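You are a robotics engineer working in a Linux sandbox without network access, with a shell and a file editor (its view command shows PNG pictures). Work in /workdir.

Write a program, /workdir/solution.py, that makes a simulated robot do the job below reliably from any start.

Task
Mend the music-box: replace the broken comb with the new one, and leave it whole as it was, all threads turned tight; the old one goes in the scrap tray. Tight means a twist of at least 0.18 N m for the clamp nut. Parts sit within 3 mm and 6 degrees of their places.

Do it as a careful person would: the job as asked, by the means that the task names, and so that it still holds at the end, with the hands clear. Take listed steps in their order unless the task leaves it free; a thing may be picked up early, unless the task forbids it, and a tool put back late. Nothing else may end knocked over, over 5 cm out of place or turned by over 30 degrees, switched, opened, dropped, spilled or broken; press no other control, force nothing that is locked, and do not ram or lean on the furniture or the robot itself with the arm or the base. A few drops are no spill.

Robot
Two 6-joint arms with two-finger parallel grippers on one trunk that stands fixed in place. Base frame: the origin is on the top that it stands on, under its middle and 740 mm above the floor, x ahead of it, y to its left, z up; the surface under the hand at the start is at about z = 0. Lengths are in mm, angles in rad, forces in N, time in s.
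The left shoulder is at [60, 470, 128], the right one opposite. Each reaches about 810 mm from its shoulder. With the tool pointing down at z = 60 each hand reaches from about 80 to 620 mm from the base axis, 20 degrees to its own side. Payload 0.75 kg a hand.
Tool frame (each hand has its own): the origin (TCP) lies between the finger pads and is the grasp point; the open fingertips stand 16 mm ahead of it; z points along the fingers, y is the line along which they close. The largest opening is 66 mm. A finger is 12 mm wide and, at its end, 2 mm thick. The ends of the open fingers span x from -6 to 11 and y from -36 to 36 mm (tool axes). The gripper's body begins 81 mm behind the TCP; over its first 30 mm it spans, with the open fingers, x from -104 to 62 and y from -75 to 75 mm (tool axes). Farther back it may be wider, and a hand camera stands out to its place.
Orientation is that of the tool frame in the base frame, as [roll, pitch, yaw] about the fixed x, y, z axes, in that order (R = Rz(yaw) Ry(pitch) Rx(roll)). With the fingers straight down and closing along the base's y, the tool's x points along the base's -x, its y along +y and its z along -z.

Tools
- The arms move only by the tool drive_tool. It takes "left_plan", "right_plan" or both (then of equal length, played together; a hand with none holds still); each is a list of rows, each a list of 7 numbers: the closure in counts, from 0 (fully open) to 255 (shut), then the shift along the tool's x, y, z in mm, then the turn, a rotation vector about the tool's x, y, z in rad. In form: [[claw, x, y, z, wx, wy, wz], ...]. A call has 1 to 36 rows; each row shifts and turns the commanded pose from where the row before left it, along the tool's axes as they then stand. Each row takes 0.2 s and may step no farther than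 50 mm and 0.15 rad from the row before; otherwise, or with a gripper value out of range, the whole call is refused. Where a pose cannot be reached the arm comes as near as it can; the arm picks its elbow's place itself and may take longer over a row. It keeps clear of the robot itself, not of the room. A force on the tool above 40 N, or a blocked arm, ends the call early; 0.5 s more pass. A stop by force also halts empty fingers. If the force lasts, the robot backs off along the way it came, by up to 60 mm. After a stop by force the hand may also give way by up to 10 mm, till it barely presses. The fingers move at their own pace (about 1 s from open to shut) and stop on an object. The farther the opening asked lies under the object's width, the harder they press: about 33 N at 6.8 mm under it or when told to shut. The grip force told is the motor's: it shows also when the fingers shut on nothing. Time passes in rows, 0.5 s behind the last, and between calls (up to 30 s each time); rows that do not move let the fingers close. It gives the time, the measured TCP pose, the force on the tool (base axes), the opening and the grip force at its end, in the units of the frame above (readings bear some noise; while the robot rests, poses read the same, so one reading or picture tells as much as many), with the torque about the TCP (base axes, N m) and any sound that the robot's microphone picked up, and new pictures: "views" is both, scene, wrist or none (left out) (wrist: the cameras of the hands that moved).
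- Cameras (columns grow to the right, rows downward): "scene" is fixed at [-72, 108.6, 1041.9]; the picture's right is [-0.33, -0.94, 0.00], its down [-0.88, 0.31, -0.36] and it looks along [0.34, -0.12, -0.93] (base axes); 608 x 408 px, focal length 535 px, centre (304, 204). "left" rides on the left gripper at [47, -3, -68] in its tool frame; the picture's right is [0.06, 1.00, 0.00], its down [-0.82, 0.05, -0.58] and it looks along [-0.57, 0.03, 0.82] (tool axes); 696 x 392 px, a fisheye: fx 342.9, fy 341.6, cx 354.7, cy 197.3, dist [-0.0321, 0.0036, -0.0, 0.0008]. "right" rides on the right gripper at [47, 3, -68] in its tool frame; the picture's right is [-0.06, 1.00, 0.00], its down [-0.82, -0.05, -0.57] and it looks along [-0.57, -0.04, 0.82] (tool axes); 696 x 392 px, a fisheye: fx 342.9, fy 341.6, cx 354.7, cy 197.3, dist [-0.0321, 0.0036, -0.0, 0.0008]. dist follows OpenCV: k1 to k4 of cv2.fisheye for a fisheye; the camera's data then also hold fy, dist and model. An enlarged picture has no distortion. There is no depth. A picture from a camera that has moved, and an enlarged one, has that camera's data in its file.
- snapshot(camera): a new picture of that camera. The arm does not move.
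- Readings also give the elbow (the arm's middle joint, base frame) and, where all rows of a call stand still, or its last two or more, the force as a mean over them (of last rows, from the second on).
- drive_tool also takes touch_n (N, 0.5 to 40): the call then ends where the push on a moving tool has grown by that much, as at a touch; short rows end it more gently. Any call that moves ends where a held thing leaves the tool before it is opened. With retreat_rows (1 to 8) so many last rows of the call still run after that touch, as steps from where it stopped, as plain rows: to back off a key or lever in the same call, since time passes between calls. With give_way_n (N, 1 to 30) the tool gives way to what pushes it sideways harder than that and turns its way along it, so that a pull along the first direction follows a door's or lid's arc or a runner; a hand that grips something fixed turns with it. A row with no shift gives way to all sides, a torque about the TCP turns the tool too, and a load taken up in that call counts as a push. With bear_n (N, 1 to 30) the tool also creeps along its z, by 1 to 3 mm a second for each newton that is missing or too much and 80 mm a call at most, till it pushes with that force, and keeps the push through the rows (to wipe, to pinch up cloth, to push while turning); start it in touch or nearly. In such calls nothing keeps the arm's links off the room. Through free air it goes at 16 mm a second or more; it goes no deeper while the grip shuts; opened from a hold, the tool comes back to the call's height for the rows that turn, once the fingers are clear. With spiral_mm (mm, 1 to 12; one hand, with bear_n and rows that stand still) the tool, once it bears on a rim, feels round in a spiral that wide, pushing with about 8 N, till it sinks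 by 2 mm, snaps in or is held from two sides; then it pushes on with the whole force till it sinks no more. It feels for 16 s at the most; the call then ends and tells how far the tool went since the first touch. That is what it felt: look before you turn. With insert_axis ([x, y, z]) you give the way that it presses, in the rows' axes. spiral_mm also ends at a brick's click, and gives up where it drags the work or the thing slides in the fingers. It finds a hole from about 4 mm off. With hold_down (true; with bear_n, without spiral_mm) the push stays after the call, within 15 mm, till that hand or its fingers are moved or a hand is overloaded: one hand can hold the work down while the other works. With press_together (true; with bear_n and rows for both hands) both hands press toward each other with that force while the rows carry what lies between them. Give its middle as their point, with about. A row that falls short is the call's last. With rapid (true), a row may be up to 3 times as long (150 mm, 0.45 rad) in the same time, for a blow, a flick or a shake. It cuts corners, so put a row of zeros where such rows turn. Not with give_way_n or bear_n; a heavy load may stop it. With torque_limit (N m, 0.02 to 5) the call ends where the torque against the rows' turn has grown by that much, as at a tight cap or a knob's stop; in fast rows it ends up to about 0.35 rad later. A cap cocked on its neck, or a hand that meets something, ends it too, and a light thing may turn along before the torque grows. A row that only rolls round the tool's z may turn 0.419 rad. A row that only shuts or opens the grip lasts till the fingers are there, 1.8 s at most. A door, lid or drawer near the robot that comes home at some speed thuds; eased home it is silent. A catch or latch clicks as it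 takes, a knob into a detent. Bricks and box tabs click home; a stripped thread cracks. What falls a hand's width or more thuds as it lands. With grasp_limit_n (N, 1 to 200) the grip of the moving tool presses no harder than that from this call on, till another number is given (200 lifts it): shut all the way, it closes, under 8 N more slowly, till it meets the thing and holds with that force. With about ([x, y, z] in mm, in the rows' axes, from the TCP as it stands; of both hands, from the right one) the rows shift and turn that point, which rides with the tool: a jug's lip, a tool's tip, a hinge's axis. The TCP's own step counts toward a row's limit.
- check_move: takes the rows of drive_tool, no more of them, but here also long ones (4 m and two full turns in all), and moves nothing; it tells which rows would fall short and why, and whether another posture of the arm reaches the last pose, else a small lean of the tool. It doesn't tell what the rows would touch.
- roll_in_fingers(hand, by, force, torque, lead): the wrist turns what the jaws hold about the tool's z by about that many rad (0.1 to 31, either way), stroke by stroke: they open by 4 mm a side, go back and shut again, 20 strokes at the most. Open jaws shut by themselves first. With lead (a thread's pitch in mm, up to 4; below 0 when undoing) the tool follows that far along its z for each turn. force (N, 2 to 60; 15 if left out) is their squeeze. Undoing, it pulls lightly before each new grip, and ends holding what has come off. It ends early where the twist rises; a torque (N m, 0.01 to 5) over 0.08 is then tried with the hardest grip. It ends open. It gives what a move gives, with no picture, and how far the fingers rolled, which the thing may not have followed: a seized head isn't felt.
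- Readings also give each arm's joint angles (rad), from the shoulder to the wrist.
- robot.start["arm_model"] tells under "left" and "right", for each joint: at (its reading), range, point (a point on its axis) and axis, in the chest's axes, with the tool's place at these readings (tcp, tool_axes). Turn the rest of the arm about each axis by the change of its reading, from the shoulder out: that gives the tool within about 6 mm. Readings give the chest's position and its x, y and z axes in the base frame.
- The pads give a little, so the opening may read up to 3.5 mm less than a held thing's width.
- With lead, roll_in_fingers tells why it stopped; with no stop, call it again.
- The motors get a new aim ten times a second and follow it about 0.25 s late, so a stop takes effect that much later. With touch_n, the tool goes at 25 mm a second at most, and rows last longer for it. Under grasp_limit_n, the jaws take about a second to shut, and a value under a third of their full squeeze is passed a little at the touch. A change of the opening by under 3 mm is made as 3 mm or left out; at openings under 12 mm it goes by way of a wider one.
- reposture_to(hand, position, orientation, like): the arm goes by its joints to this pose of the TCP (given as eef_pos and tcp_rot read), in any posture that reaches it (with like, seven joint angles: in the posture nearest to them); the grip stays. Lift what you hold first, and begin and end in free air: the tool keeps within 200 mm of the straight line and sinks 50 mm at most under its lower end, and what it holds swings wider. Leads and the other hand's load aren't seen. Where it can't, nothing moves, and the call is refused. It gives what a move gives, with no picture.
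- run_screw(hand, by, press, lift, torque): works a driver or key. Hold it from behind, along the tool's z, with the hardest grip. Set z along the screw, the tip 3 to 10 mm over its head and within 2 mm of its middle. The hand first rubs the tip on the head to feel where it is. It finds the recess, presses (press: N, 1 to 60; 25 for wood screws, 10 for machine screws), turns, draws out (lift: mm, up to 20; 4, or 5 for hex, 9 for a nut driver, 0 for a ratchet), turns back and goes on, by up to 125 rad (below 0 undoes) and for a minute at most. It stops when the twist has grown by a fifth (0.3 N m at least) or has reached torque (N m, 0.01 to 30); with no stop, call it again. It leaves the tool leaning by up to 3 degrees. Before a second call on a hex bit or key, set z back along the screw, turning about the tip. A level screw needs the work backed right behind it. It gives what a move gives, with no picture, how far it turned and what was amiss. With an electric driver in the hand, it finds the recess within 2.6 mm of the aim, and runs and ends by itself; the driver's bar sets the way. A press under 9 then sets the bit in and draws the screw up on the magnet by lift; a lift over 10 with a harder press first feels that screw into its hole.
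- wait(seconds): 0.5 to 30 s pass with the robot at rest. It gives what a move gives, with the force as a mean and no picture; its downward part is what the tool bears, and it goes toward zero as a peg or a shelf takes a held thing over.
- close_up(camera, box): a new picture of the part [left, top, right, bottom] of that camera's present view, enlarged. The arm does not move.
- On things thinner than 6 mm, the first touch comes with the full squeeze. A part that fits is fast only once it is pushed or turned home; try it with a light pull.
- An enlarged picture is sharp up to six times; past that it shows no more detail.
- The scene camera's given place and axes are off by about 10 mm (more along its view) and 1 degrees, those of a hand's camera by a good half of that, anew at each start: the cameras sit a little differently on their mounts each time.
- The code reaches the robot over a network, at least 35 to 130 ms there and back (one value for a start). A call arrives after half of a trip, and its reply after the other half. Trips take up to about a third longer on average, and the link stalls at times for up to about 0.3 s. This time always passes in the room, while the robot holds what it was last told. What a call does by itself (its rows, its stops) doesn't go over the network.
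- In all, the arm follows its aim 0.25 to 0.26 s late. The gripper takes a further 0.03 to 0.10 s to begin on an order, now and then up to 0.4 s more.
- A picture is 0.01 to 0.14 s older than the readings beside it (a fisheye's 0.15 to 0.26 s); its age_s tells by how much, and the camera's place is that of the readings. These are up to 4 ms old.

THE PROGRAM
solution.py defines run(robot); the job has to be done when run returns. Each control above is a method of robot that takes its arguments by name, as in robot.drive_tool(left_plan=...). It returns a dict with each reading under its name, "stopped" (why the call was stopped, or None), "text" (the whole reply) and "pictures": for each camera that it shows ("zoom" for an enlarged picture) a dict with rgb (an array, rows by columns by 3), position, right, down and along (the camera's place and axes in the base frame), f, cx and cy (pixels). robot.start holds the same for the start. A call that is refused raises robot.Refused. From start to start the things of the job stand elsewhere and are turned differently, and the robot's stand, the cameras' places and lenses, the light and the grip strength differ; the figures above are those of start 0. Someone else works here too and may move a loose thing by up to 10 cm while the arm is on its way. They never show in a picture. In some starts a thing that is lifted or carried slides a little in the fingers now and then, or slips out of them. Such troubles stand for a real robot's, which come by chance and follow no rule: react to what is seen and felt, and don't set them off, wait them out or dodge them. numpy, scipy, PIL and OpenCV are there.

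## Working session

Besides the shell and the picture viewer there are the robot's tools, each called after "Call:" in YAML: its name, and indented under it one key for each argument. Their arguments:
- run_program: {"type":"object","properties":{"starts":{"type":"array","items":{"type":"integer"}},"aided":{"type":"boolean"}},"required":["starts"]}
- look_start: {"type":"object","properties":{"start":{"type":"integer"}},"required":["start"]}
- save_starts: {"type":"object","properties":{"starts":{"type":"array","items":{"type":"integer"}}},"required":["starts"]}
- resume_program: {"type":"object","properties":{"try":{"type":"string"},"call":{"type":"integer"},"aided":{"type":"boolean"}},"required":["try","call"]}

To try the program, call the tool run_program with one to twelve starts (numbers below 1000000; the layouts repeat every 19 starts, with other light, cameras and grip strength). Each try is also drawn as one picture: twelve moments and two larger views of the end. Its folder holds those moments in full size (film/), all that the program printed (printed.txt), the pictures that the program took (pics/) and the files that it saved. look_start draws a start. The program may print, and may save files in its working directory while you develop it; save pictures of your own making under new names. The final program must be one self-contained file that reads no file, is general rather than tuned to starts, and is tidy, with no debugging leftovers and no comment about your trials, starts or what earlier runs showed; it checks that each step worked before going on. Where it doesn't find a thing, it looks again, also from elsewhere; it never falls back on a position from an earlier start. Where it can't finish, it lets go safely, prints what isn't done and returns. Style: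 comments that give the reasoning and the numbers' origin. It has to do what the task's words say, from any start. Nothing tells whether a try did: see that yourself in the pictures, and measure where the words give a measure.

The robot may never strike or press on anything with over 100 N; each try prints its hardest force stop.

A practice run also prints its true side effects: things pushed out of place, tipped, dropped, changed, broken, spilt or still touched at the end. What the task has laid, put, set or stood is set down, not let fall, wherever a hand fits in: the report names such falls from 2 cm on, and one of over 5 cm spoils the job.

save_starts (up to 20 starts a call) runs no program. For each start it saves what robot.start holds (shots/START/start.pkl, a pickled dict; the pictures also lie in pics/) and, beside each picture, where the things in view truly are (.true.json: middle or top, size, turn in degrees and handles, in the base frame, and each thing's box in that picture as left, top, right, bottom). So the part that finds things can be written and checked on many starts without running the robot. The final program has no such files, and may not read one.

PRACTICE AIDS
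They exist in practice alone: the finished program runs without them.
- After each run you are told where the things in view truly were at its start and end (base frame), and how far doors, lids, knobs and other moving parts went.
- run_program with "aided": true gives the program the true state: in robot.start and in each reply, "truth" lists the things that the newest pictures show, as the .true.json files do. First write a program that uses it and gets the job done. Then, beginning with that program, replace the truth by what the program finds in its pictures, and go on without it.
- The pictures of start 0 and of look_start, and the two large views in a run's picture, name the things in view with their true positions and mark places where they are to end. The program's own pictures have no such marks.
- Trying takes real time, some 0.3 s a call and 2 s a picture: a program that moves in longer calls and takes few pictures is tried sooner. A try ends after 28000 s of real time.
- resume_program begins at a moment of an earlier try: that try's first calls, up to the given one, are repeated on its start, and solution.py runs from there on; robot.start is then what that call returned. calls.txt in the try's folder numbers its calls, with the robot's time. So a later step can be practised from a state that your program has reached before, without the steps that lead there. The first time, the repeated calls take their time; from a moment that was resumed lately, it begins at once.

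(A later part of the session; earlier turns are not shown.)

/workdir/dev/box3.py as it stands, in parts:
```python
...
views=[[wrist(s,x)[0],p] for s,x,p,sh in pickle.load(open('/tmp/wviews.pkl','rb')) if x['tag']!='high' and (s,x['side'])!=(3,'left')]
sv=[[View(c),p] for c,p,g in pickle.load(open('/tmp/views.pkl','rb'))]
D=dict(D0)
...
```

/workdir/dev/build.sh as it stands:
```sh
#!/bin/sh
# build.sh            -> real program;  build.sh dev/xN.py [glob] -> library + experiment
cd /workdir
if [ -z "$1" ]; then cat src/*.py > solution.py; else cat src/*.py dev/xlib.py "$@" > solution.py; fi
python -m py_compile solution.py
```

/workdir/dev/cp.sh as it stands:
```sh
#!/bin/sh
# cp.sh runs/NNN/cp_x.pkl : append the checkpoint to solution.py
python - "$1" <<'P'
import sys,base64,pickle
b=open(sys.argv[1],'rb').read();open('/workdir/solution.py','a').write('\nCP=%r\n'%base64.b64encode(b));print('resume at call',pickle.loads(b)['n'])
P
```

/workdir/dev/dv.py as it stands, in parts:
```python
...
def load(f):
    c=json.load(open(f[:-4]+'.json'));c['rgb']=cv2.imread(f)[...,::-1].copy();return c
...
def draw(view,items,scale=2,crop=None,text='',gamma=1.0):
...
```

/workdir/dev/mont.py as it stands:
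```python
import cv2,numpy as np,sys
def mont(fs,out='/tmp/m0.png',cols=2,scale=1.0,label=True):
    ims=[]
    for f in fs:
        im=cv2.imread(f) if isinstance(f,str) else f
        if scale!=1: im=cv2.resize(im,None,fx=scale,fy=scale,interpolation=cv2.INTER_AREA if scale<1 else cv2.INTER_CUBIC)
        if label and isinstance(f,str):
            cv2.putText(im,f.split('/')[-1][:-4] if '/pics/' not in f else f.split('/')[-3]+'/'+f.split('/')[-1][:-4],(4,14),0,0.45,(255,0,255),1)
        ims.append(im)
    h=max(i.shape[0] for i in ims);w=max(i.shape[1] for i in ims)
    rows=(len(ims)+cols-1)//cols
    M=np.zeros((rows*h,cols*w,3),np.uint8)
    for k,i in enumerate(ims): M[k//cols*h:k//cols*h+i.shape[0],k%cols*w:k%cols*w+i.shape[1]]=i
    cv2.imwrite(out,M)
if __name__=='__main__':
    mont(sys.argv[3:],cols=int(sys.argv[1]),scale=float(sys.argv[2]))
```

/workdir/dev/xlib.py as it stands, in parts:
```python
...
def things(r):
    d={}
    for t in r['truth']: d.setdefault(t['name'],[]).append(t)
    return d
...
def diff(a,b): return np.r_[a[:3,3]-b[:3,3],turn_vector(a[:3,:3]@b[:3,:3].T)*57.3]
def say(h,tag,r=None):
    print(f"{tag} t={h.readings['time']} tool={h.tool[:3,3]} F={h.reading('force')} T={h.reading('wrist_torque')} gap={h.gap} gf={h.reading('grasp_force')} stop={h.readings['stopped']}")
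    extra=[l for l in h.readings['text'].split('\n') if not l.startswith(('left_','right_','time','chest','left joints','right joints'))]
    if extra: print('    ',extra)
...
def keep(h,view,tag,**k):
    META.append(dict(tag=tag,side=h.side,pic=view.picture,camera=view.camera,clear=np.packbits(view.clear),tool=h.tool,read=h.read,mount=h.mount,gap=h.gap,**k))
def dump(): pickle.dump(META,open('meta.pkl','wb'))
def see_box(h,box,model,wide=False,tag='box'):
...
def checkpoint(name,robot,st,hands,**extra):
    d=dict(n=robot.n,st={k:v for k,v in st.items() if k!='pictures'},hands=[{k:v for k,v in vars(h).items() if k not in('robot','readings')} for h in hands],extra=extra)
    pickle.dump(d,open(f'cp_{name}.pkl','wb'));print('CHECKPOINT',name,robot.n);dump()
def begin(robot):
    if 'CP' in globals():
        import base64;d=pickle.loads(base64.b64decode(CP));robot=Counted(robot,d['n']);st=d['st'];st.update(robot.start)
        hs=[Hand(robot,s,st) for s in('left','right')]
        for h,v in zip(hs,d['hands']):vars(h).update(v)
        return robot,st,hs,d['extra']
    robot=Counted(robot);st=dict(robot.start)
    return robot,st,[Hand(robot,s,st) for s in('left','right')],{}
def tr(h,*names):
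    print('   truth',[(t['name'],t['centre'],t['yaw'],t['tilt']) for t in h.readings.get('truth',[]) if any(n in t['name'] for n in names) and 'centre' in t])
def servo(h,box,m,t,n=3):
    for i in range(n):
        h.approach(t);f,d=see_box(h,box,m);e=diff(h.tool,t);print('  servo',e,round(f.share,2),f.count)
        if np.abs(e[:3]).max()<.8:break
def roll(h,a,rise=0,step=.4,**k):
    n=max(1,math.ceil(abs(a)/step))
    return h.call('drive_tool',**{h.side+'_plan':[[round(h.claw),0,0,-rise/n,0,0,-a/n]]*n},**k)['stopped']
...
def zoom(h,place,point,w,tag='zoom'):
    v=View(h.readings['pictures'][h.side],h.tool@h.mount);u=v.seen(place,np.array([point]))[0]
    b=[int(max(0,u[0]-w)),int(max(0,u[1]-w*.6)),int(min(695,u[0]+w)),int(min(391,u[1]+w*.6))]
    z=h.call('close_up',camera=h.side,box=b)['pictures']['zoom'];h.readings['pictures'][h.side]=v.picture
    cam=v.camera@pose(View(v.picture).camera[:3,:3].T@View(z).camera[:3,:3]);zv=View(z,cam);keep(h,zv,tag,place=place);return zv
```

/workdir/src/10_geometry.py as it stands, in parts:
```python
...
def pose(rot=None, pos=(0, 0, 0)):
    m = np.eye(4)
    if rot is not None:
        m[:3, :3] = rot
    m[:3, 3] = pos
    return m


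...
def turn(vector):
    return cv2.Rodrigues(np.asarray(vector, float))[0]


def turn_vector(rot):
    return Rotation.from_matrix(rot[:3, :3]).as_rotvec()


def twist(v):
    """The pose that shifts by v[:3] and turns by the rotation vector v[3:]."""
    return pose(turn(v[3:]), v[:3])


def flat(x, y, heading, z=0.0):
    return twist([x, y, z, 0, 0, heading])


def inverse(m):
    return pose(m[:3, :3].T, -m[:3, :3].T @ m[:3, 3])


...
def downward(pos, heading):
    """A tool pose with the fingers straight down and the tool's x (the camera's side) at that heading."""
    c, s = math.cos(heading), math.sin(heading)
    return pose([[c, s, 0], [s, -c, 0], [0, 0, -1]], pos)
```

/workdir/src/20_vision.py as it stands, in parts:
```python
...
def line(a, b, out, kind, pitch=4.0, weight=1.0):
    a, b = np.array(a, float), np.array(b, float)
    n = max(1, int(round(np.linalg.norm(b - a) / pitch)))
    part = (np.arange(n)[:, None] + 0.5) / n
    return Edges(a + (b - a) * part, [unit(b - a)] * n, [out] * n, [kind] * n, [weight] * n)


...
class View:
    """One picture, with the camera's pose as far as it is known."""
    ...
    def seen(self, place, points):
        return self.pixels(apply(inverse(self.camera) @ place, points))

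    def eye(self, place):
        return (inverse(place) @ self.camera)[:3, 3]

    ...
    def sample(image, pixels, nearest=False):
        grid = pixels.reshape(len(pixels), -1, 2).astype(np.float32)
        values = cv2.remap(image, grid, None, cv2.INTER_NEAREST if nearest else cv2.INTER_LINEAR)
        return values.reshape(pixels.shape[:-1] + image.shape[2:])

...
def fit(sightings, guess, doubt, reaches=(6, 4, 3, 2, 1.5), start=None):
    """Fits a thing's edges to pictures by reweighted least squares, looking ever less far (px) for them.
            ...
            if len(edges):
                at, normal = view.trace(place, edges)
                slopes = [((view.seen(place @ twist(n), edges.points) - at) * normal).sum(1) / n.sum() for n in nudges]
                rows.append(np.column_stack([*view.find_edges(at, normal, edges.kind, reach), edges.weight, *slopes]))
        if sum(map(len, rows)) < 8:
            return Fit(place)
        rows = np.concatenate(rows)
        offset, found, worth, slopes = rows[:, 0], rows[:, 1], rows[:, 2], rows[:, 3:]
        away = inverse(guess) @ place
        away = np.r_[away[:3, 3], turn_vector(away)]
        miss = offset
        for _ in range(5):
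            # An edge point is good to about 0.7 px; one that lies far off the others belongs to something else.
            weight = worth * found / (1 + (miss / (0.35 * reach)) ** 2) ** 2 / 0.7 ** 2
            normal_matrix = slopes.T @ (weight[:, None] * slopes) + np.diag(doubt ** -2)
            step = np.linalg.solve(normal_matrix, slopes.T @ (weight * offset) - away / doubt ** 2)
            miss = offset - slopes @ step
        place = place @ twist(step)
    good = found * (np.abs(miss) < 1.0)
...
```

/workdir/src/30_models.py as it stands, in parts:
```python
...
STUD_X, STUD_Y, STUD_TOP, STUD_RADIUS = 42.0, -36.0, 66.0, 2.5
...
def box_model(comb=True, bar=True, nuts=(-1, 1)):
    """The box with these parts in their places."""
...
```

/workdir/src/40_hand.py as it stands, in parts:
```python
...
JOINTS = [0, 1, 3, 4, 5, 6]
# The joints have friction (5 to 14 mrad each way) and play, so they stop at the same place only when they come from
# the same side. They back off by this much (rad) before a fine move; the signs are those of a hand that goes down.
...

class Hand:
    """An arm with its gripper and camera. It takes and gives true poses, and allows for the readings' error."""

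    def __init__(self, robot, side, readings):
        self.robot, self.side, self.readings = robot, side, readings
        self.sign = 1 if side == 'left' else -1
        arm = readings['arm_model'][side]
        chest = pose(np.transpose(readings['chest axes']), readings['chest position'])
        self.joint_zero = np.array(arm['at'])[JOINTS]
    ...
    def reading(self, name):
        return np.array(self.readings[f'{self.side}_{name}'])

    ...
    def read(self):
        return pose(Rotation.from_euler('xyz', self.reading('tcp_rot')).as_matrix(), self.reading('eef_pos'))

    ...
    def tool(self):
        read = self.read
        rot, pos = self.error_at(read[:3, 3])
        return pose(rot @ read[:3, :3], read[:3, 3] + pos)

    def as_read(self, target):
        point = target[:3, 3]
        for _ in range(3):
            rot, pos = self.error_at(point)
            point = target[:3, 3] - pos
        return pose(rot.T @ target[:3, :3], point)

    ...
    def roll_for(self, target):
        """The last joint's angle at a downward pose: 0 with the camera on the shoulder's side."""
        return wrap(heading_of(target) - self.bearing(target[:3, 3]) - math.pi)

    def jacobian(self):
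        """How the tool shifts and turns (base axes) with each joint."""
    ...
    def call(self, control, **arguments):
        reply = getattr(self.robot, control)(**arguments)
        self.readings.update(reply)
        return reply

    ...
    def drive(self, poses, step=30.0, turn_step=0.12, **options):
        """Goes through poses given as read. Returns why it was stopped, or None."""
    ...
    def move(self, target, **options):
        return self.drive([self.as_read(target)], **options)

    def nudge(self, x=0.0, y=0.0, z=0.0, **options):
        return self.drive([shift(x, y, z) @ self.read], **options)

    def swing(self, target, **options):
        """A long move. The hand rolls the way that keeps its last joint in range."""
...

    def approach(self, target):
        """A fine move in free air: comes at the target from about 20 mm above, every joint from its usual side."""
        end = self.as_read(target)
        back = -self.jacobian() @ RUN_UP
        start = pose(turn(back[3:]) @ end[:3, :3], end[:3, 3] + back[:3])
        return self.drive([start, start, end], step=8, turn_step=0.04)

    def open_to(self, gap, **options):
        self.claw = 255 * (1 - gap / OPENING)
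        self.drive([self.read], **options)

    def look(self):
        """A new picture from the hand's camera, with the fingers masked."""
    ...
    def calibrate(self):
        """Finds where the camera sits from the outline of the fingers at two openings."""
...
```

```bash
cd /workdir; cat runs/013_start*/printed.txt
```

```text
[260, -60, 130] slowdown+tang end mean [ 3.55 -0.58 -1.21 -0.26 -0.07  0.15] sd [0.34 0.5  1.99 0.08 0.22 0.1 ]
[260, -60, 130] slowdown+tang -3 mean [ 3.82 -0.58 -2.53 -0.23 -0.21  0.11] sd [0.4  0.43 1.54 0.04 0.17 0.14]
[260, -60, 130] slowdown+tang -9 mean [ 4.56 -0.47 -6.56 -0.21 -0.54  0.13] sd [0.34 0.36 1.05 0.05 0.07 0.11]
[260, -60, 130] tang x2 end mean [ 1.58  0.38  3.29  0.12 -0.44 -0.28] sd [0.31 0.44 0.81 0.1  0.09 0.17]
[260, -60, 130] tang x2 -3 mean [ 1.51  0.22  2.2   0.09 -0.54 -0.27] sd [0.38 0.4  0.9  0.07 0.04 0.16]
[260, -60, 130] tang x2 -9 mean [ 1.8   0.2  -1.63  0.09 -0.83 -0.21] sd [0.38 0.39 0.78 0.07 0.06 0.13]
[260, -60, 130] all end mean [ 1.34 -0.5   0.14 -0.14  0.08 -0.05] sd [0.43 0.44 0.85 0.04 0.1  0.09]
[260, -60, 130] all -3 mean [ 1.68 -0.5  -0.88 -0.16 -0.13 -0.06] sd [0.29 0.52 0.61 0.06 0.15 0.09]
[260, -60, 130] all -9 mean [ 1.89 -0.43 -3.56 -0.15 -0.39 -0.02] sd [0.4  0.51 1.04 0.05 0.12 0.06]
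[260, -60, 130] all+down end mean [ 2.22 -0.24 10.14  0.06 -0.98  0.13] sd [0.6  0.44 1.01 0.08 0.19 0.06]
[260, -60, 130] all+down -3 mean [ 2.41 -0.12  8.51  0.03 -1.15  0.08] sd [0.39 0.38 0.81 0.09 0.16 0.09]
[260, -60, 130] all+down -9 mean [ 2.21 -0.2   4.    0.03 -1.31  0.07] sd [0.3  0.4  0.63 0.08 0.11 0.09]
[250, -300, 130] slowdown+tang end mean [-1.09 -1.49  1.92  0.2  -0.25 -0.  ] sd [0.45 0.47 0.7  0.05 0.11 0.12]
[250, -300, 130] slowdown+tang -3 mean [-0.88 -1.29 -0.21  0.22 -0.38 -0.  ] sd [0.41 0.29 0.51 0.06 0.09 0.08]
[250, -300, 130] slowdown+tang -9 mean [-0.58 -1.26 -6.34  0.2  -0.39 -0.05] sd [0.86 0.3  0.42 0.04 0.07 0.08]
[250, -300, 130] tang x2 end mean [ 2.75  1.83  6.68  0.11 -0.91 -0.35] sd [0.55 0.71 0.44 0.09 0.08 0.09]
[250, -300, 130] tang x2 -3 mean [ 2.81  1.64  4.46  0.09 -0.98 -0.27] sd [0.5  0.7  0.22 0.13 0.09 0.14]
[250, -300, 130] tang x2 -9 mean [ 3.09  1.53 -1.49  0.09 -1.03 -0.27] sd [0.55 0.63 0.42 0.13 0.12 0.11]
[250, -300, 130] all end mean [ 1.13 -1.01  2.56 -0.15 -0.38  0.06] sd [0.57 0.52 0.48 0.05 0.1  0.13]
[250, -300, 130] all -3 mean [ 1.71 -0.94  2.41 -0.15 -0.56  0.06] sd [0.57 0.56 0.41 0.05 0.14 0.14]
[250, -300, 130] all -9 mean [ 2.28 -0.83 -2.4  -0.17 -0.82  0.01] sd [0.56 0.5  0.41 0.09 0.11 0.11]
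[250, -300, 130] all+down end mean [ 2.62  1.09  6.52  0.06 -0.89 -0.09] sd [0.53 0.41 0.58 0.12 0.13 0.08]
[250, -300, 130] all+down -3 mean [ 2.49  1.16  4.34  0.04 -1.02 -0.14] sd [0.63 0.35 0.53 0.1  0.08 0.09]
[250, -300, 130] all+down -9 mean [ 2.95  1.32 -1.46  0.05 -1.09 -0.18] sd [0.49 0.33 0.48 0.07 0.08 0.08]
[260, -60, 130] slowdown+tang end mean [ 1.75 -1.5  -5.54 -0.08  0.2   0.46] sd [0.5  0.92 1.33 0.04 0.08 0.11]
[260, -60, 130] slowdown+tang -3 mean [ 2.03 -1.48 -7.2  -0.08  0.02  0.43] sd [0.43 0.86 1.34 0.07 0.14 0.13]
[260, -60, 130] slowdown+tang -9 mean [  1.89  -1.48 -11.33  -0.04  -0.12   0.42] sd [0.67 0.65 1.   0.03 0.08 0.15]
[260, -60, 130] tang x2 end mean [ 2.27  0.74  5.22 -0.02 -0.29 -0.25] sd [0.44 0.64 0.71 0.12 0.08 0.1 ]
[260, -60, 130] tang x2 -3 mean [ 2.56  0.75  3.92 -0.02 -0.44 -0.16] sd [0.67 0.58 0.53 0.11 0.1  0.14]
[260, -60, 130] tang x2 -9 mean [ 2.62  0.6  -0.19 -0.03 -0.68 -0.16] sd [0.55 0.46 0.66 0.08 0.08 0.16]
[260, -60, 130] all end mean [ 0.9  -0.77 -0.48 -0.11  0.28  0.23] sd [0.57 0.52 1.16 0.1  0.15 0.11]
[260, -60, 130] all -3 mean [ 0.95 -0.69 -0.96 -0.1   0.18  0.22] sd [0.37 0.59 1.61 0.1  0.2  0.11]
[260, -60, 130] all -9 mean [ 1.46 -0.79 -4.18 -0.12 -0.12  0.19] sd [0.61 0.63 1.93 0.11 0.19 0.12]
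[260, -60, 130] all+down end mean [ 1.97 -0.72  4.95  0.13 -0.75  0.11] sd [0.47 0.62 1.52 0.06 0.24 0.13]
[260, -60, 130] all+down -3 mean [ 2.35 -0.68  3.55  0.13 -0.89  0.07] sd [0.33 0.53 1.74 0.08 0.24 0.15]
[260, -60, 130] all+down -9 mean [ 2.14 -0.56 -0.71  0.12 -1.05  0.06] sd [0.46 0.48 1.74 0.08 0.21 0.13]
[250, -300, 130] slowdown+tang end mean [-1.11 -1.89  4.83  0.04 -0.84  0.16] sd [0.68 0.46 0.92 0.08 0.14 0.17]
[250, -300, 130] slowdown+tang -3 mean [-0.85 -1.82  2.93  0.05 -0.96  0.13] sd [0.45 0.52 0.54 0.07 0.13 0.17]
[250, -300, 130] slowdown+tang -9 mean [-0.5  -1.61 -3.15  0.02 -0.98  0.11] sd [0.61 0.5  0.77 0.05 0.13 0.2 ]
[250, -300, 130] tang x2 end mean [ 1.92  1.19  5.23  0.07 -0.67  0.09] sd [0.64 0.47 0.74 0.1  0.1  0.16]
[250, -300, 130] tang x2 -3 mean [ 2.19  0.97  3.13  0.08 -0.8   0.09] sd [0.67 0.39 0.35 0.1  0.06 0.13]
[250, -300, 130] tang x2 -9 mean [ 2.82  0.81 -2.5   0.06 -0.86  0.15] sd [0.44 0.34 0.46 0.13 0.09 0.13]
[250, -300, 130] all end mean [ 2.85 -0.25  3.9  -0.08 -0.62  0.05] sd [0.76 0.48 0.47 0.08 0.07 0.13]
[250, -300, 130] all -3 mean [ 4.07 -0.04  3.52 -0.09 -1.   -0.02] sd [0.52 0.51 0.61 0.09 0.15 0.08]
[250, -300, 130] all -9 mean [ 4.34  0.15 -1.48 -0.1  -1.23 -0.04] sd [0.56 0.39 0.53 0.08 0.11 0.09]
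[250, -300, 130] all+down end mean [ 2.24  0.98  5.34  0.07 -0.71 -0.01] sd [0.54 0.51 0.51 0.09 0.15 0.17]
[250, -300, 130] all+down -3 mean [ 2.49  0.99  3.96  0.08 -0.75 -0.06] sd [0.63 0.43 0.61 0.1  0.13 0.14]
[250, -300, 130] all+down -9 mean [ 2.47  1.   -1.6   0.08 -0.76 -0.08] sd [0.66 0.44 0.65 0.09 0.11 0.15]
```

```bash
cd /workdir
python - <<'E'
p='/workdir/src/40_hand.py';s=open(p).read()
a=s.index('# The joints have friction');b=s.index('class Hand')
s=s[:a]+'''# The joints stick within 5 to 14 mrad of their aim, the last one has play besides. Those that stand still while the
# hand goes down are shaken loose before a fine move, by these shares of a swing that dies away.
SHAKE = np.array([0.8, 0, 0, 1, 0, 1.7])


'''+s[b:]
a=s.index('    def approach(');b=s.index('    def open_to')
s=s[:a]+'''    def approach(self, target, gain=1.0):
        """A fine move in free air, good to about half a millimetre: comes down on the target from 16 mm above."""
        end = self.read @ twist(gain * as_twist(inverse(self.read) @ self.as_read(target)))
        shake = self.jacobian() @ SHAKE
        heights = (16, 16, 13, 10, 7.5, 5.5, 4, 2.5, 1.5, 0.5)
        swings = np.geomspace(0.026, 0.007, len(heights)) * (-1) ** np.arange(len(heights))
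        path = [pose(turn(a * shake[3:]) @ end[:3, :3], end[:3, 3] + a * shake[:3] + [0, 0, z]) for z, a in zip(heights, swings)]
        return self.drive(path + [end])

    def roll(self, angle, rise=0.0, step=0.4, **options):
        """Turns about the fingers' axis, anticlockwise as seen from above."""
        n = max(1, math.ceil(abs(angle) / step))
        rows = [[round(self.claw), 0, 0, -rise / n, 0, 0, -angle / n]] * n
        return self.call('drive_tool', **{f'{self.side}_plan': rows}, **options)['stopped']

'''+s[b:]
open(p,'w').write(s)
p='/workdir/src/10_geometry.py';s=open(p).read()
s=s.replace('''def flat(''','''def as_twist(m):
    return np.r_[m[:3, 3], turn_vector(m)]


def flat(''')
open(p,'w').write(s)
p='/workdir/src/20_vision.py';s=open(p).read()
s=s.replace('''        away = inverse(guess) @ place
        away = np.r_[away[:3, 3], turn_vector(away)]
''','''        away = as_twist(inverse(guess) @ place)
''')
open(p,'w').write(s)
p='/workdir/dev/xlib.py';s=open(p).read()
a=s.index('def servo');b=s.index('def roll')
s=s[:a]+'''def servo(h,box,m,t,n=5,tol=.8):
    g=1
    for i in range(n):
        h.approach(t,g);f,d=see_box(h,box,m);e=diff(h.tool,t);print('  servo',e,round(f.share,2),f.count)
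        if np.hypot(*e[:2])<tol and abs(e[2])<2 and np.abs(e[3:]).max()<.6:break
        g=1 if np.abs(e[:3]).max()>2 else .7
def down_to(h,z):
    for i in range(4):
        d=z-h.tool[2,3]
        if d>-.7:break
        h.nudge(z=d,step=3)
'''+s[b:]
open(p,'w').write(s)
E
cat > dev/x5.py <<'E'
def run(robot):
    robot,st,(L,R),X=begin(robot);box=X['box'];h=R
    at=lambda x,z,a,y=STUD_Y:box@downward([x,y,z],a)
    R.nudge(z=80);R.swing(downward([330,-420,260],math.pi));h=L
    f=h.calibrate();print('cal',f.share)
    m=box_model(nuts=(-1,));h.open_to(38)
    h.swing(at(-42,200,-math.pi/2));h.move(at(-42,135,-math.pi/2));f,d=see_box(h,box,m,True);print('first',f.share,d)
    servo(h,box,m,at(-42,96,-math.pi/2));down_to(h,80.5);say(h,'at nut')
    h.roll(-2.3-h.roll_for(h.read))
    for i in range(9):
        h.open_to(0);p=h.tool[:3,3];h.roll(4.6,rise=.73);print('stroke',p,h.tool[:3,3],h.reading('force'),h.gap)
        if i==8:break
        h.open_to(33);h.roll(-4.6)
    keep(h,h.look(),'end');tr(h,'nut','box')
    for i in range(5):h.nudge(z=3,step=1.5);say(h,'pull')
    h.nudge(z=15);h.swing(at(-104,105,math.pi));m=box_model(nuts=());f,d=see_box(h,box,m,True);print(f.share,d)
    servo(h,box,m,at(-104,55,math.pi),2,2);h.nudge(z=-16,step=1,touch_n=6);say(h,'down');tr(h,'nut');h.open_to(36);h.nudge(z=60)
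    checkpoint('nuts',robot,st,[L,R],box=box)
    h.swing(at(0,100,math.pi));f,d=see_box(h,box,m,True);print(f.share,d);zoom(h,box,[-42,-36,60],70);zoom(h,box,[42,-36,60],50)
    servo(h,box,m,at(0,82,math.pi));down_to(h,69.5);h.open_to(0);say(h,'bar');keep(h,h.look(),'bar');tr(h,'bar')
    for i in range(4):h.nudge(z=6,step=2);say(h,'lift');tr(h,'bar','broken')
    keep(h,h.look(),'bar');h.nudge(z=10);keep(h,h.look(),'bar')
    checkpoint('barup',robot,st,[L,R],box=box)
    h.swing(downward([130,230,105],math.pi/2+.3));h.move(downward([130,230,32],math.pi/2+.3));keep(h,h.look(),'bar');h.nudge(z=-25,step=1,touch_n=6);say(h,'down');tr(h,'bar');h.open_to(36);h.nudge(z=30);keep(h,h.look(),'barfree',truth=things(st));h.nudge(z=70);keep(h,h.look(),'barfree',truth=things(st))
    m=box_model(nuts=(),bar=False)
    h.swing(at(-70,110,math.pi));f,d=see_box(h,box,m,True,'nobar');print(f.share,d);zoom(h,box,[-42,-36,52],70);zoom(h,box,[42,-36,52],50)
    servo(h,box,m,at(-72,80,math.pi));zoom(h,box,[-52,-36,52],80)
    checkpoint('barparked',robot,st,[L,R],box=box)
E
dev/build.sh dev/x5.py; dev/cp.sh runs/012_start8/cp_parked.pkl
```

```text
resume at call 146
```

Call:
resume_program:
  try: "012_start8"
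  call: 146
  aided: true

```text
start 8: the program ran to its end; ended at 360 s after 124 calls; force stops 0; side effects: none; picture: runs/014_start8/film.png
truly, at the start (base frame, mm): musical box middle [263.0, -7.0, 40.0], turned -95.0 degrees; new comb middle [190.0, -283.0, 5.0], turned -45.0 degrees; clamp bar middle [227.0, -4.0, 56.0], turned -95.0 degrees; clamp nut middle [231.0, 38.0, 67.0], turned -95.0 degrees; clamp nut middle [224.0, -46.0, 67.0], turned -95.0 degrees; broken comb middle [249.0, -5.0, 47.0], turned -95.0 degrees; scrap tray inside top [319.0, 322.0, 4.0], turned -65.0 degrees; leaflet middle [547.0, -37.0, 133.0], turned -90.0 degrees; scrap tray middle [319.0, 322.0, 13.0], turned -65.0 degrees
truly, at the end (base frame, mm): musical box middle [257.0, 0.0, 40.0], turned -96.0 degrees; new comb middle [190.0, -283.0, 5.0], turned -45.0 degrees; clamp bar middle [124.0, 228.0, 4.0], turned -70.0 degrees; clamp nut middle [232.0, 111.0, 33.0], turned -49.0 degrees; clamp nut middle [208.0, -94.0, 33.0], turned -30.0 degrees; broken comb middle [242.0, 2.0, 47.0], turned -96.0 degrees; scrap tray inside top [319.0, 322.0, 4.0], turned -65.0 degrees; scrap tray middle [319.0, 322.0, 13.0], turned -65.0 degrees; leaflet middle [547.0, -37.0, 133.0], turned -90.0 degrees
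row 17 (left hand): the force on the tool changed by as much as was asked; the commanded pose now lies on the row's line, as far along as the tool got"]
   truth [('clamp nut', [231.0, 100.0, 33.0], -47.0, 1), ('clamp nut', [216.0, -106.0, 33.0], -28.0, 0)]
CHECKPOINT nuts 221
0.7214285714285714 [-1.01  2.61  5.01  0.78  2.1   0.8 ]
  servo [ 1.51 -5.23  9.42 -0.1  -0.24  0.01] 0.69 89
  servo [-1.66  6.88 -1.09  0.8  -1.68 -0.01] 0.71 101
  servo [-2.45  1.41  3.52 -1.21 -0.06  0.14] 0.66 92
  servo [ 2.04 -3.64 -3.88 -0.67  1.78  0.03] 0.68 90
  servo [ 0.71 -0.42 -5.59  1.41  0.57 -0.16] 0.67 90
bar t=324.1 tool=[228.04  -5.09  66.91] F=[  3.4 -10.2   5.3] T=[0.43 0.22 0.06] gap=21.4 gf=32.1 stop=None
   truth [('clamp bar', [225.0, -7.0, 56.0], -94.0, 0)]
lift t=325.6 tool=[227.75  -4.29  67.21] F=[-1.2  4.3 -5. ] T=[-0.33 -0.12 -0.05] gap=21.4 gf=32.1 stop=None
   truth [('clamp bar', [224.0, -6.0, 56.0], -94.0, 0), ('broken comb', [246.0, -8.0, 47.0], -94.0, 0)]
lift t=326.8 tool=[227.07  -4.3   70.81] F=[-0.9  7.3 -7.3] T=[-0.3  -0.09  0.  ] gap=21.4 gf=32.0 stop=None
   truth [('clamp bar', [224.0, -6.0, 60.0], -94.0, 0), ('broken comb', [246.0, -8.0, 47.0], -94.0, 0)]
lift t=328.0 tool=[227.16  -4.3   73.11] F=[ 1.7 -3.2 -8.7] T=[-0.37 -0.12 -0.05] gap=21.4 gf=31.6 stop=None
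   truth [('clamp bar', [224.0, -6.0, 62.0], -94.0, 1), ('broken comb', [246.0, -8.0, 47.0], -94.0, 0)]
lift t=329.2 tool=[227.26  -4.49  79.21] F=[-0.2  2.3 -9. ] T=[-0.31 -0.1  -0.01] gap=21.4 gf=31.8 stop=None
   truth [('clamp bar', [224.0, -6.0, 68.0], -94.0, 1), ('broken comb', [246.0, -8.0, 47.0], -94.0, 0)]
CHECKPOINT barup 246
down t=338.5 tool=[129.55 230.57  18.21] F=[ 0.9 -5.8 -0.6] T=[ 0.22  0.01 -0.03] gap=21.4 gf=31.8 stop=stopped in row 19 (left hand): the force on the tool changed by as much as was asked; the commanded pose now lies on the row's line, as far along as the tool got
     ["stopped in row 19 (left hand): the force on the tool changed by as much as was asked; the commanded pose now lies on the row's line, as far along as the tool got"]
   truth [('clamp bar', [124.0, 228.0, 4.0], -70.0, 2)]
0.6397058823529411 [-4.15 -5.95 -0.9  -1.69 -0.83 -2.8 ]
  servo [ -0.16 -21.63   1.89   1.81  -0.13  -0.44] 0.68 71
  servo [ -2.06 -34.04 -11.27   0.96   3.04  -0.33] 0.71 72
  servo [-3.17 -5.47  0.28  0.84 -0.7   0.26] 0.75 82
  servo [-0.43 -9.95  3.76  0.95  0.15 -0.33] 0.69 75
  servo [-1.58 -0.16  1.39 -0.11 -1.12  0.23] 0.73 83
CHECKPOINT barparked 270
```

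```bash
cd /workdir; cat runs/014_start8/printed.txt | cut -c1-150 | head -24; ls runs/014_start8/pics/*png | tail -18 | xargs -n1 basename | xargs
```

```text
cal 0.9802631578947368
first 0.7837837837837838 [11.56 10.07 -1.43  3.52 -0.44  5.78]
  servo [ 0.53  0.47 -5.44  0.6  -0.2   0.64] 0.86 219
  servo [ 1.1  -2.12 -1.41  0.   -0.   -0.04] 0.88 235
  servo [-0.63  0.78 -4.29  0.71  0.24 -0.07] 0.86 233
  servo [ 1.02 -0.83  3.57 -0.77 -0.21 -0.18] 0.88 245
  servo [-0.94  0.74  3.    0.12  0.13  0.26] 0.87 244
at nut t=206.1 tool=[229.48  37.91  80.1 ] F=[ 0.9 -2.8  4.7] T=[ 0.33  0.05 -0.03] gap=38.4 gf=0.0 stop=None
stroke [229.86  38.62  76.3 ] [230.93  39.13  76.6 ] [0.1 2.9 3.2] 23.6
stroke [229.28  38.91  76.5 ] [231.22  39.34  77.  ] [0.3 0.5 2.5] 23.9
stroke [229.37  38.91  76.8 ] [231.22  39.34  77.2 ] [ 3.1 -5.3  1.5] 24.2
stroke [229.18  39.21  77.2 ] [231.31  39.44  78.  ] [ 3.6 -7.8  2.7] 24.2
stroke [228.79  39.31  77.5 ] [231.21  39.54  78.4 ] [ 2.2 -3.2  0.4] 23.6
stroke [228.69  39.21  78.2 ] [231.5   40.34  78.8 ] [ 0.7 -0.2 -0.7] 23.6
stroke [228.49  39.71  79.2 ] [231.59  40.75  79.9 ] [2.  0.1 0.4] 23.9
stroke [228.1  40.1  79.9] [231.39  41.65  80.5 ] [ 3.6 -5.4  2.4] 24.2
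stroke [228.97  40.21  80.8 ] [230.33  40.33  81.4 ] [ 2.4 -6.7 -0.7] 23.9
   truth [('musical box', [260.0, -9.0, 40.0], -94.0, 0), ('clamp nut', [227.0, 35.0, 73.0], 106.0, 2), ('clamp nut', [216.0, -106.0, 33.0], -28.0, 0)
pull t=279.0 tool=[230.23  40.63  81.5 ] F=[ 1.4 -2.  -3.8] T=[-0.33 -0.17 -0.05] gap=23.9 gf=31.8 stop=None
pull t=280.0 tool=[230.52  40.93  82.1 ] F=[ 2.6 -3.3 -7.1] T=[-0.37 -0.18 -0.01] gap=23.9 gf=32.4 stop=None
pull t=281.4 tool=[229.14  42.43  83.3 ] F=[ 2.1 -5.2 -5.4] T=[-0.27 -0.17 -0.03] gap=23.9 gf=32.5 stop=None
pull t=282.6 tool=[228.84  43.33  84.6 ] F=[ 1.   0.8 -7.7] T=[-0.29 -0.19 -0.08] gap=23.9 gf=32.6 stop=None
pull t=283.8 tool=[228.46  42.82  87.9 ] F=[ 0.5 -0.4 -8. ] T=[-0.24 -0.2   0.  ] gap=23.9 gf=32.0 stop=None
0.6220095693779905 [-1.88 -3.43  0.92 -0.36 -0.39 -0.49]
270_left.png 272_left.png 274_left.png 278_left.png 284_left.png 286_left.png 289_left.png 293_left.png 295_left.png 297_left.png 298_zoom.png 299_zoom.png 302_left.png 304_left.png 306_left.png 308_left.png 310_left.png 311_zoom.png
```

```bash
cd /workdir; cat >> dev/dv.py <<'E'
def meta(run):
    out=[]
    for x in pickle.load(open(f'runs/{run}/meta.pkl','rb')):
        v=View(x['pic'],x['camera']);v.clear=np.unpackbits(x['clear'])[:v.clear.size].reshape(v.clear.shape);x['view']=v;out.append(x)
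    return out
def six(m): return np.r_[m[:3,3],turn_vector(m)*57.3]
E
cat > /tmp/a.py <<'E'
exec(open('dev/dv.py').read())
M=meta('014_start8')
print([(i,x['tag']) for i,x in enumerate(M)])
m1=box_model(nuts=());m2=box_model(nuts=(),bar=False)
ims=[draw(M[i]['view'],[(m1 if i<22 else m2,M[i]['place'])],1,text=str(i)) for i in(7,10,14,15,24,27,28,29)]
mont(ims,cols=2)
E
python /tmp/a.py
```

```text
[(0, 'box'), (1, 'box'), (2, 'box'), (3, 'box'), (4, 'box'), (5, 'box'), (6, 'end'), (7, 'box'), (8, 'box'), (9, 'box'), (10, 'box'), (11, 'zoom'), (12, 'zoom'), (13, 'box'), (14, 'box'), (15, 'box'), (16, 'box'), (17, 'box'), (18, 'bar'), (19, 'bar'), (20, 'bar'), (21, 'bar'), (22, 'barfree'), (23, 'barfree'), (24, 'nobar'), (25, 'zoom'), (26, 'zoom'), (27, 'box'), (28, 'box'), (29, 'box'), (30, 'box'), (31, 'box'), (32, 'zoom')]
```

View /tmp/m0.png

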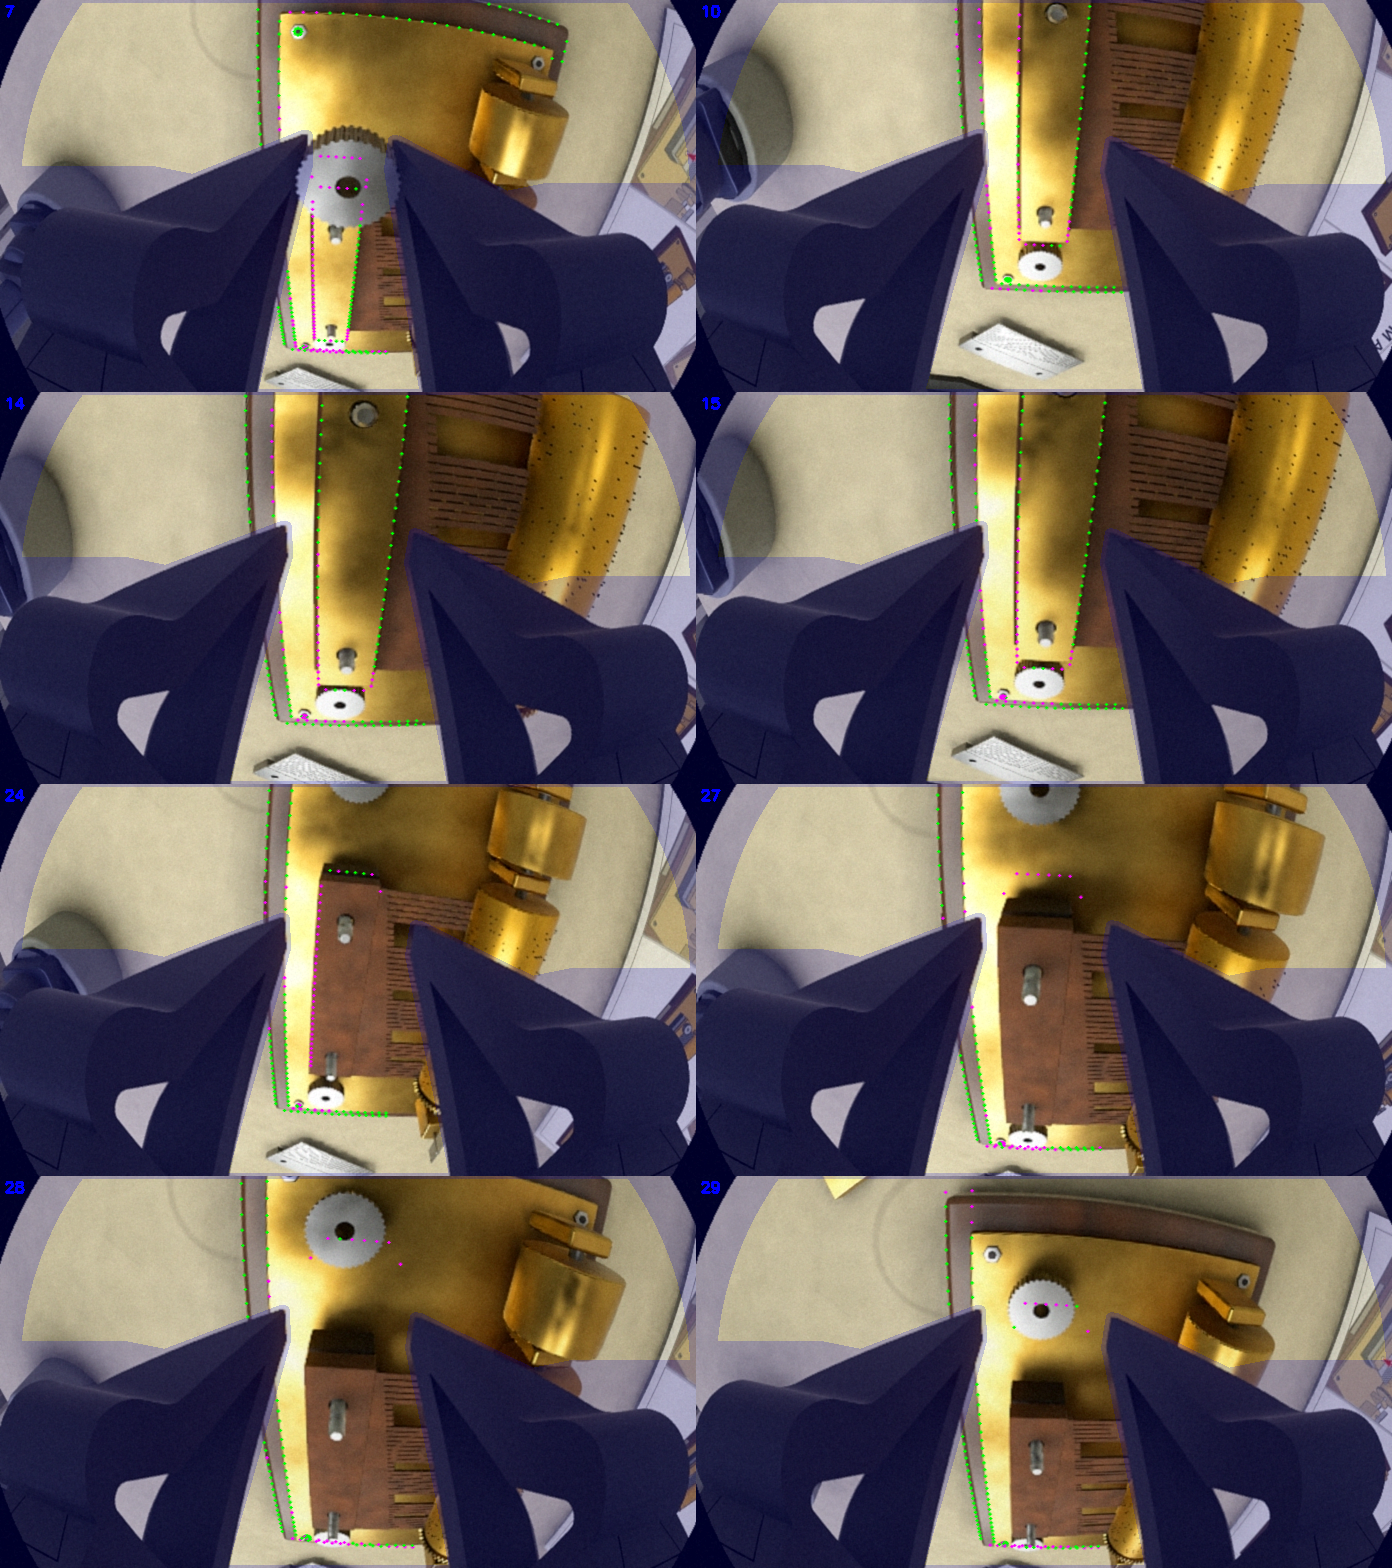

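```bash
cd /workdir
cat > /tmp/a.py <<'E'
exec(open('dev/dv.py').read())
M=meta('014_start8')
f=lambda i,s:cv2.resize(M[i]['pic']['rgb'][...,::-1],None,fx=s,fy=s,interpolation=cv2.INTER_AREA)
ims=[f(i,1)[150:542] for i in(25,26)]+[f(i,1) for i in(20,21,22,23)]
mont(ims,cols=2)
E
python /tmp/a.py
```

```text
(no output)
```

View /tmp/m0.png

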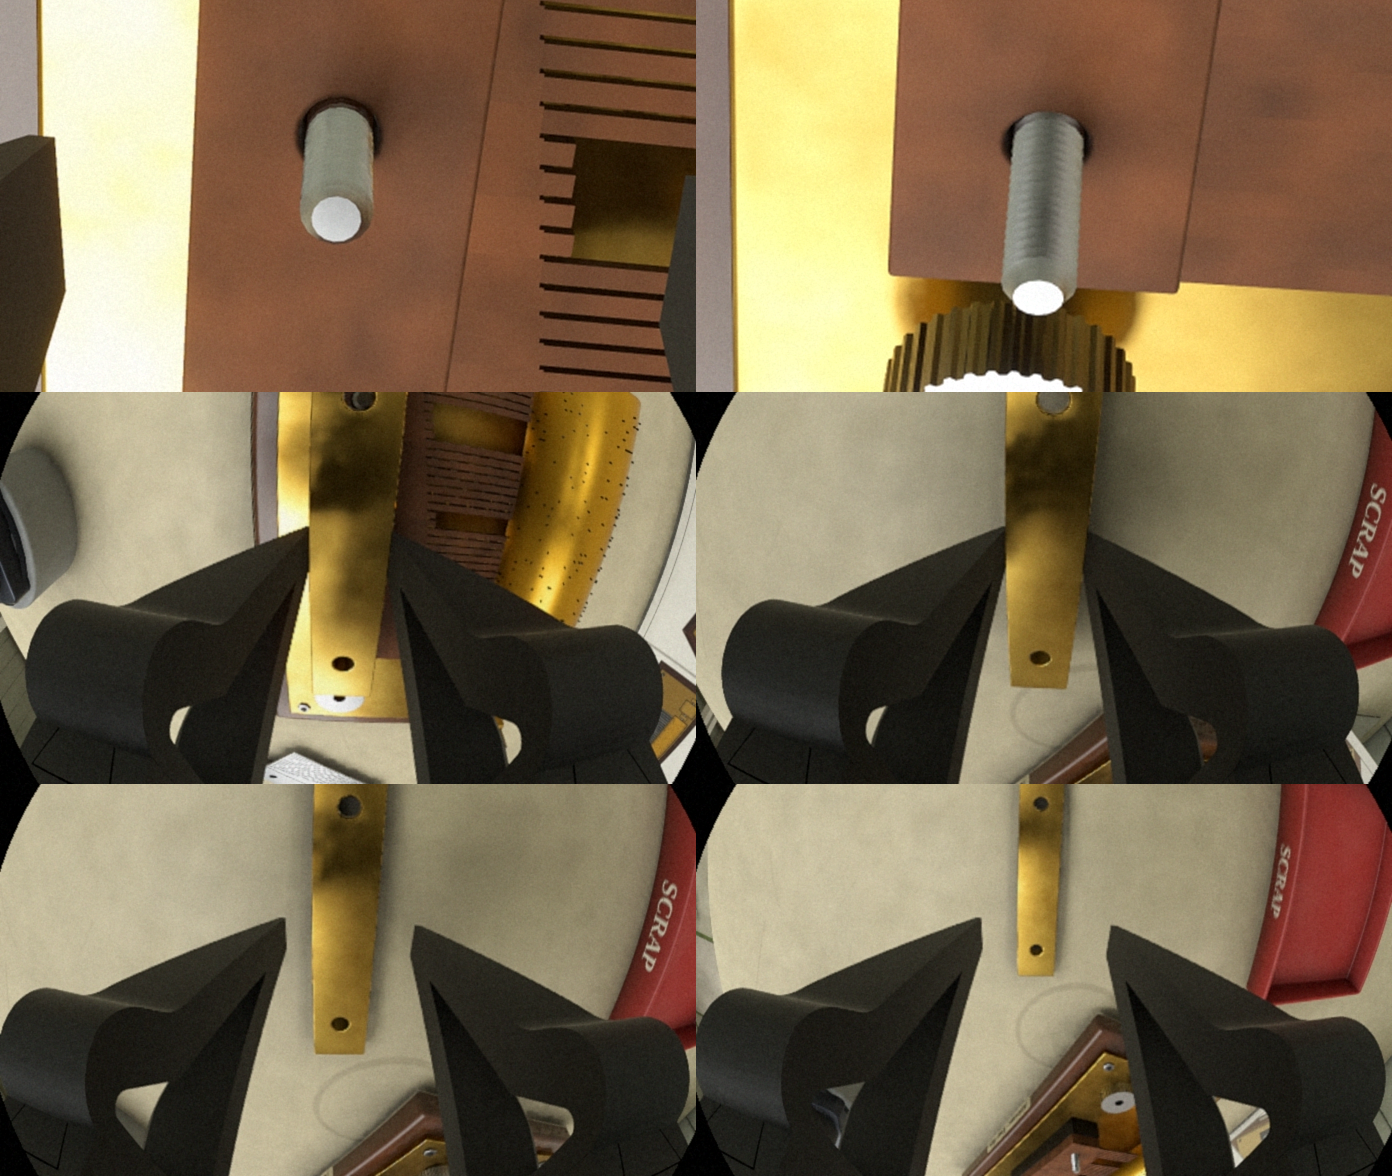

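```bash
cd /workdir; cat > /tmp/a.py <<'E'
exec(open('dev/dv.py').read())
sv=[[View(c),p] for c,p,g in pickle.load(open('/tmp/views.pkl','rb'))]
m=box_model()
for x in sv: x[1]=fit([(x[0],m)],x[1],[20,20,20,.03,.03,.03],(5,4,3,2,2)).place
pickle.dump([(v.picture,p) for v,p in sv],open('dev/sviews.pkl','wb'))
v,p=sv[0];print(v.eye(p))
S=5.5
def ortho(v,p,f,xs,ys,lab):
    X,Y=np.meshgrid(xs,ys);im=View.sample(v.picture['rgb'],v.seen(p,f(X,Y)))[...,::-1].copy()
    for x in range(-140,141,10):
        i=int((x-xs[0])*S);cv2.line(im,(i,0),(i,8),(255,0,255),1);cv2.putText(im,str(x),(i-12,20),0,.35,(255,0,0),1)
    for y in range(-70,91,10):
        j=int((ys[0]-y)*S);cv2.line(im,(0,j),(8,j),(255,0,255),1);cv2.putText(im,str(y),(10,j+4),0,.35,(255,0,0),1)
    return im
a=ortho(v,p,lambda X,Y:np.stack([X,Y,X*0+52],-1),np.arange(-145,145,1/S),np.arange(80,5,-1/S),'')
v,p=sv[2];print(v.eye(p))
b=ortho(v,p,lambda X,Y:np.stack([X,X*0+42,Y],-1),np.arange(-145,145,1/S),np.arange(92,10,-1/S),'')
cv2.imwrite('/tmp/m0.png',np.vstack([a,b]))
E
python /tmp/a.py
```

```text
[  11.64 -256.53 1050.43]
[ 601.16 -586.82  394.4 ]
```

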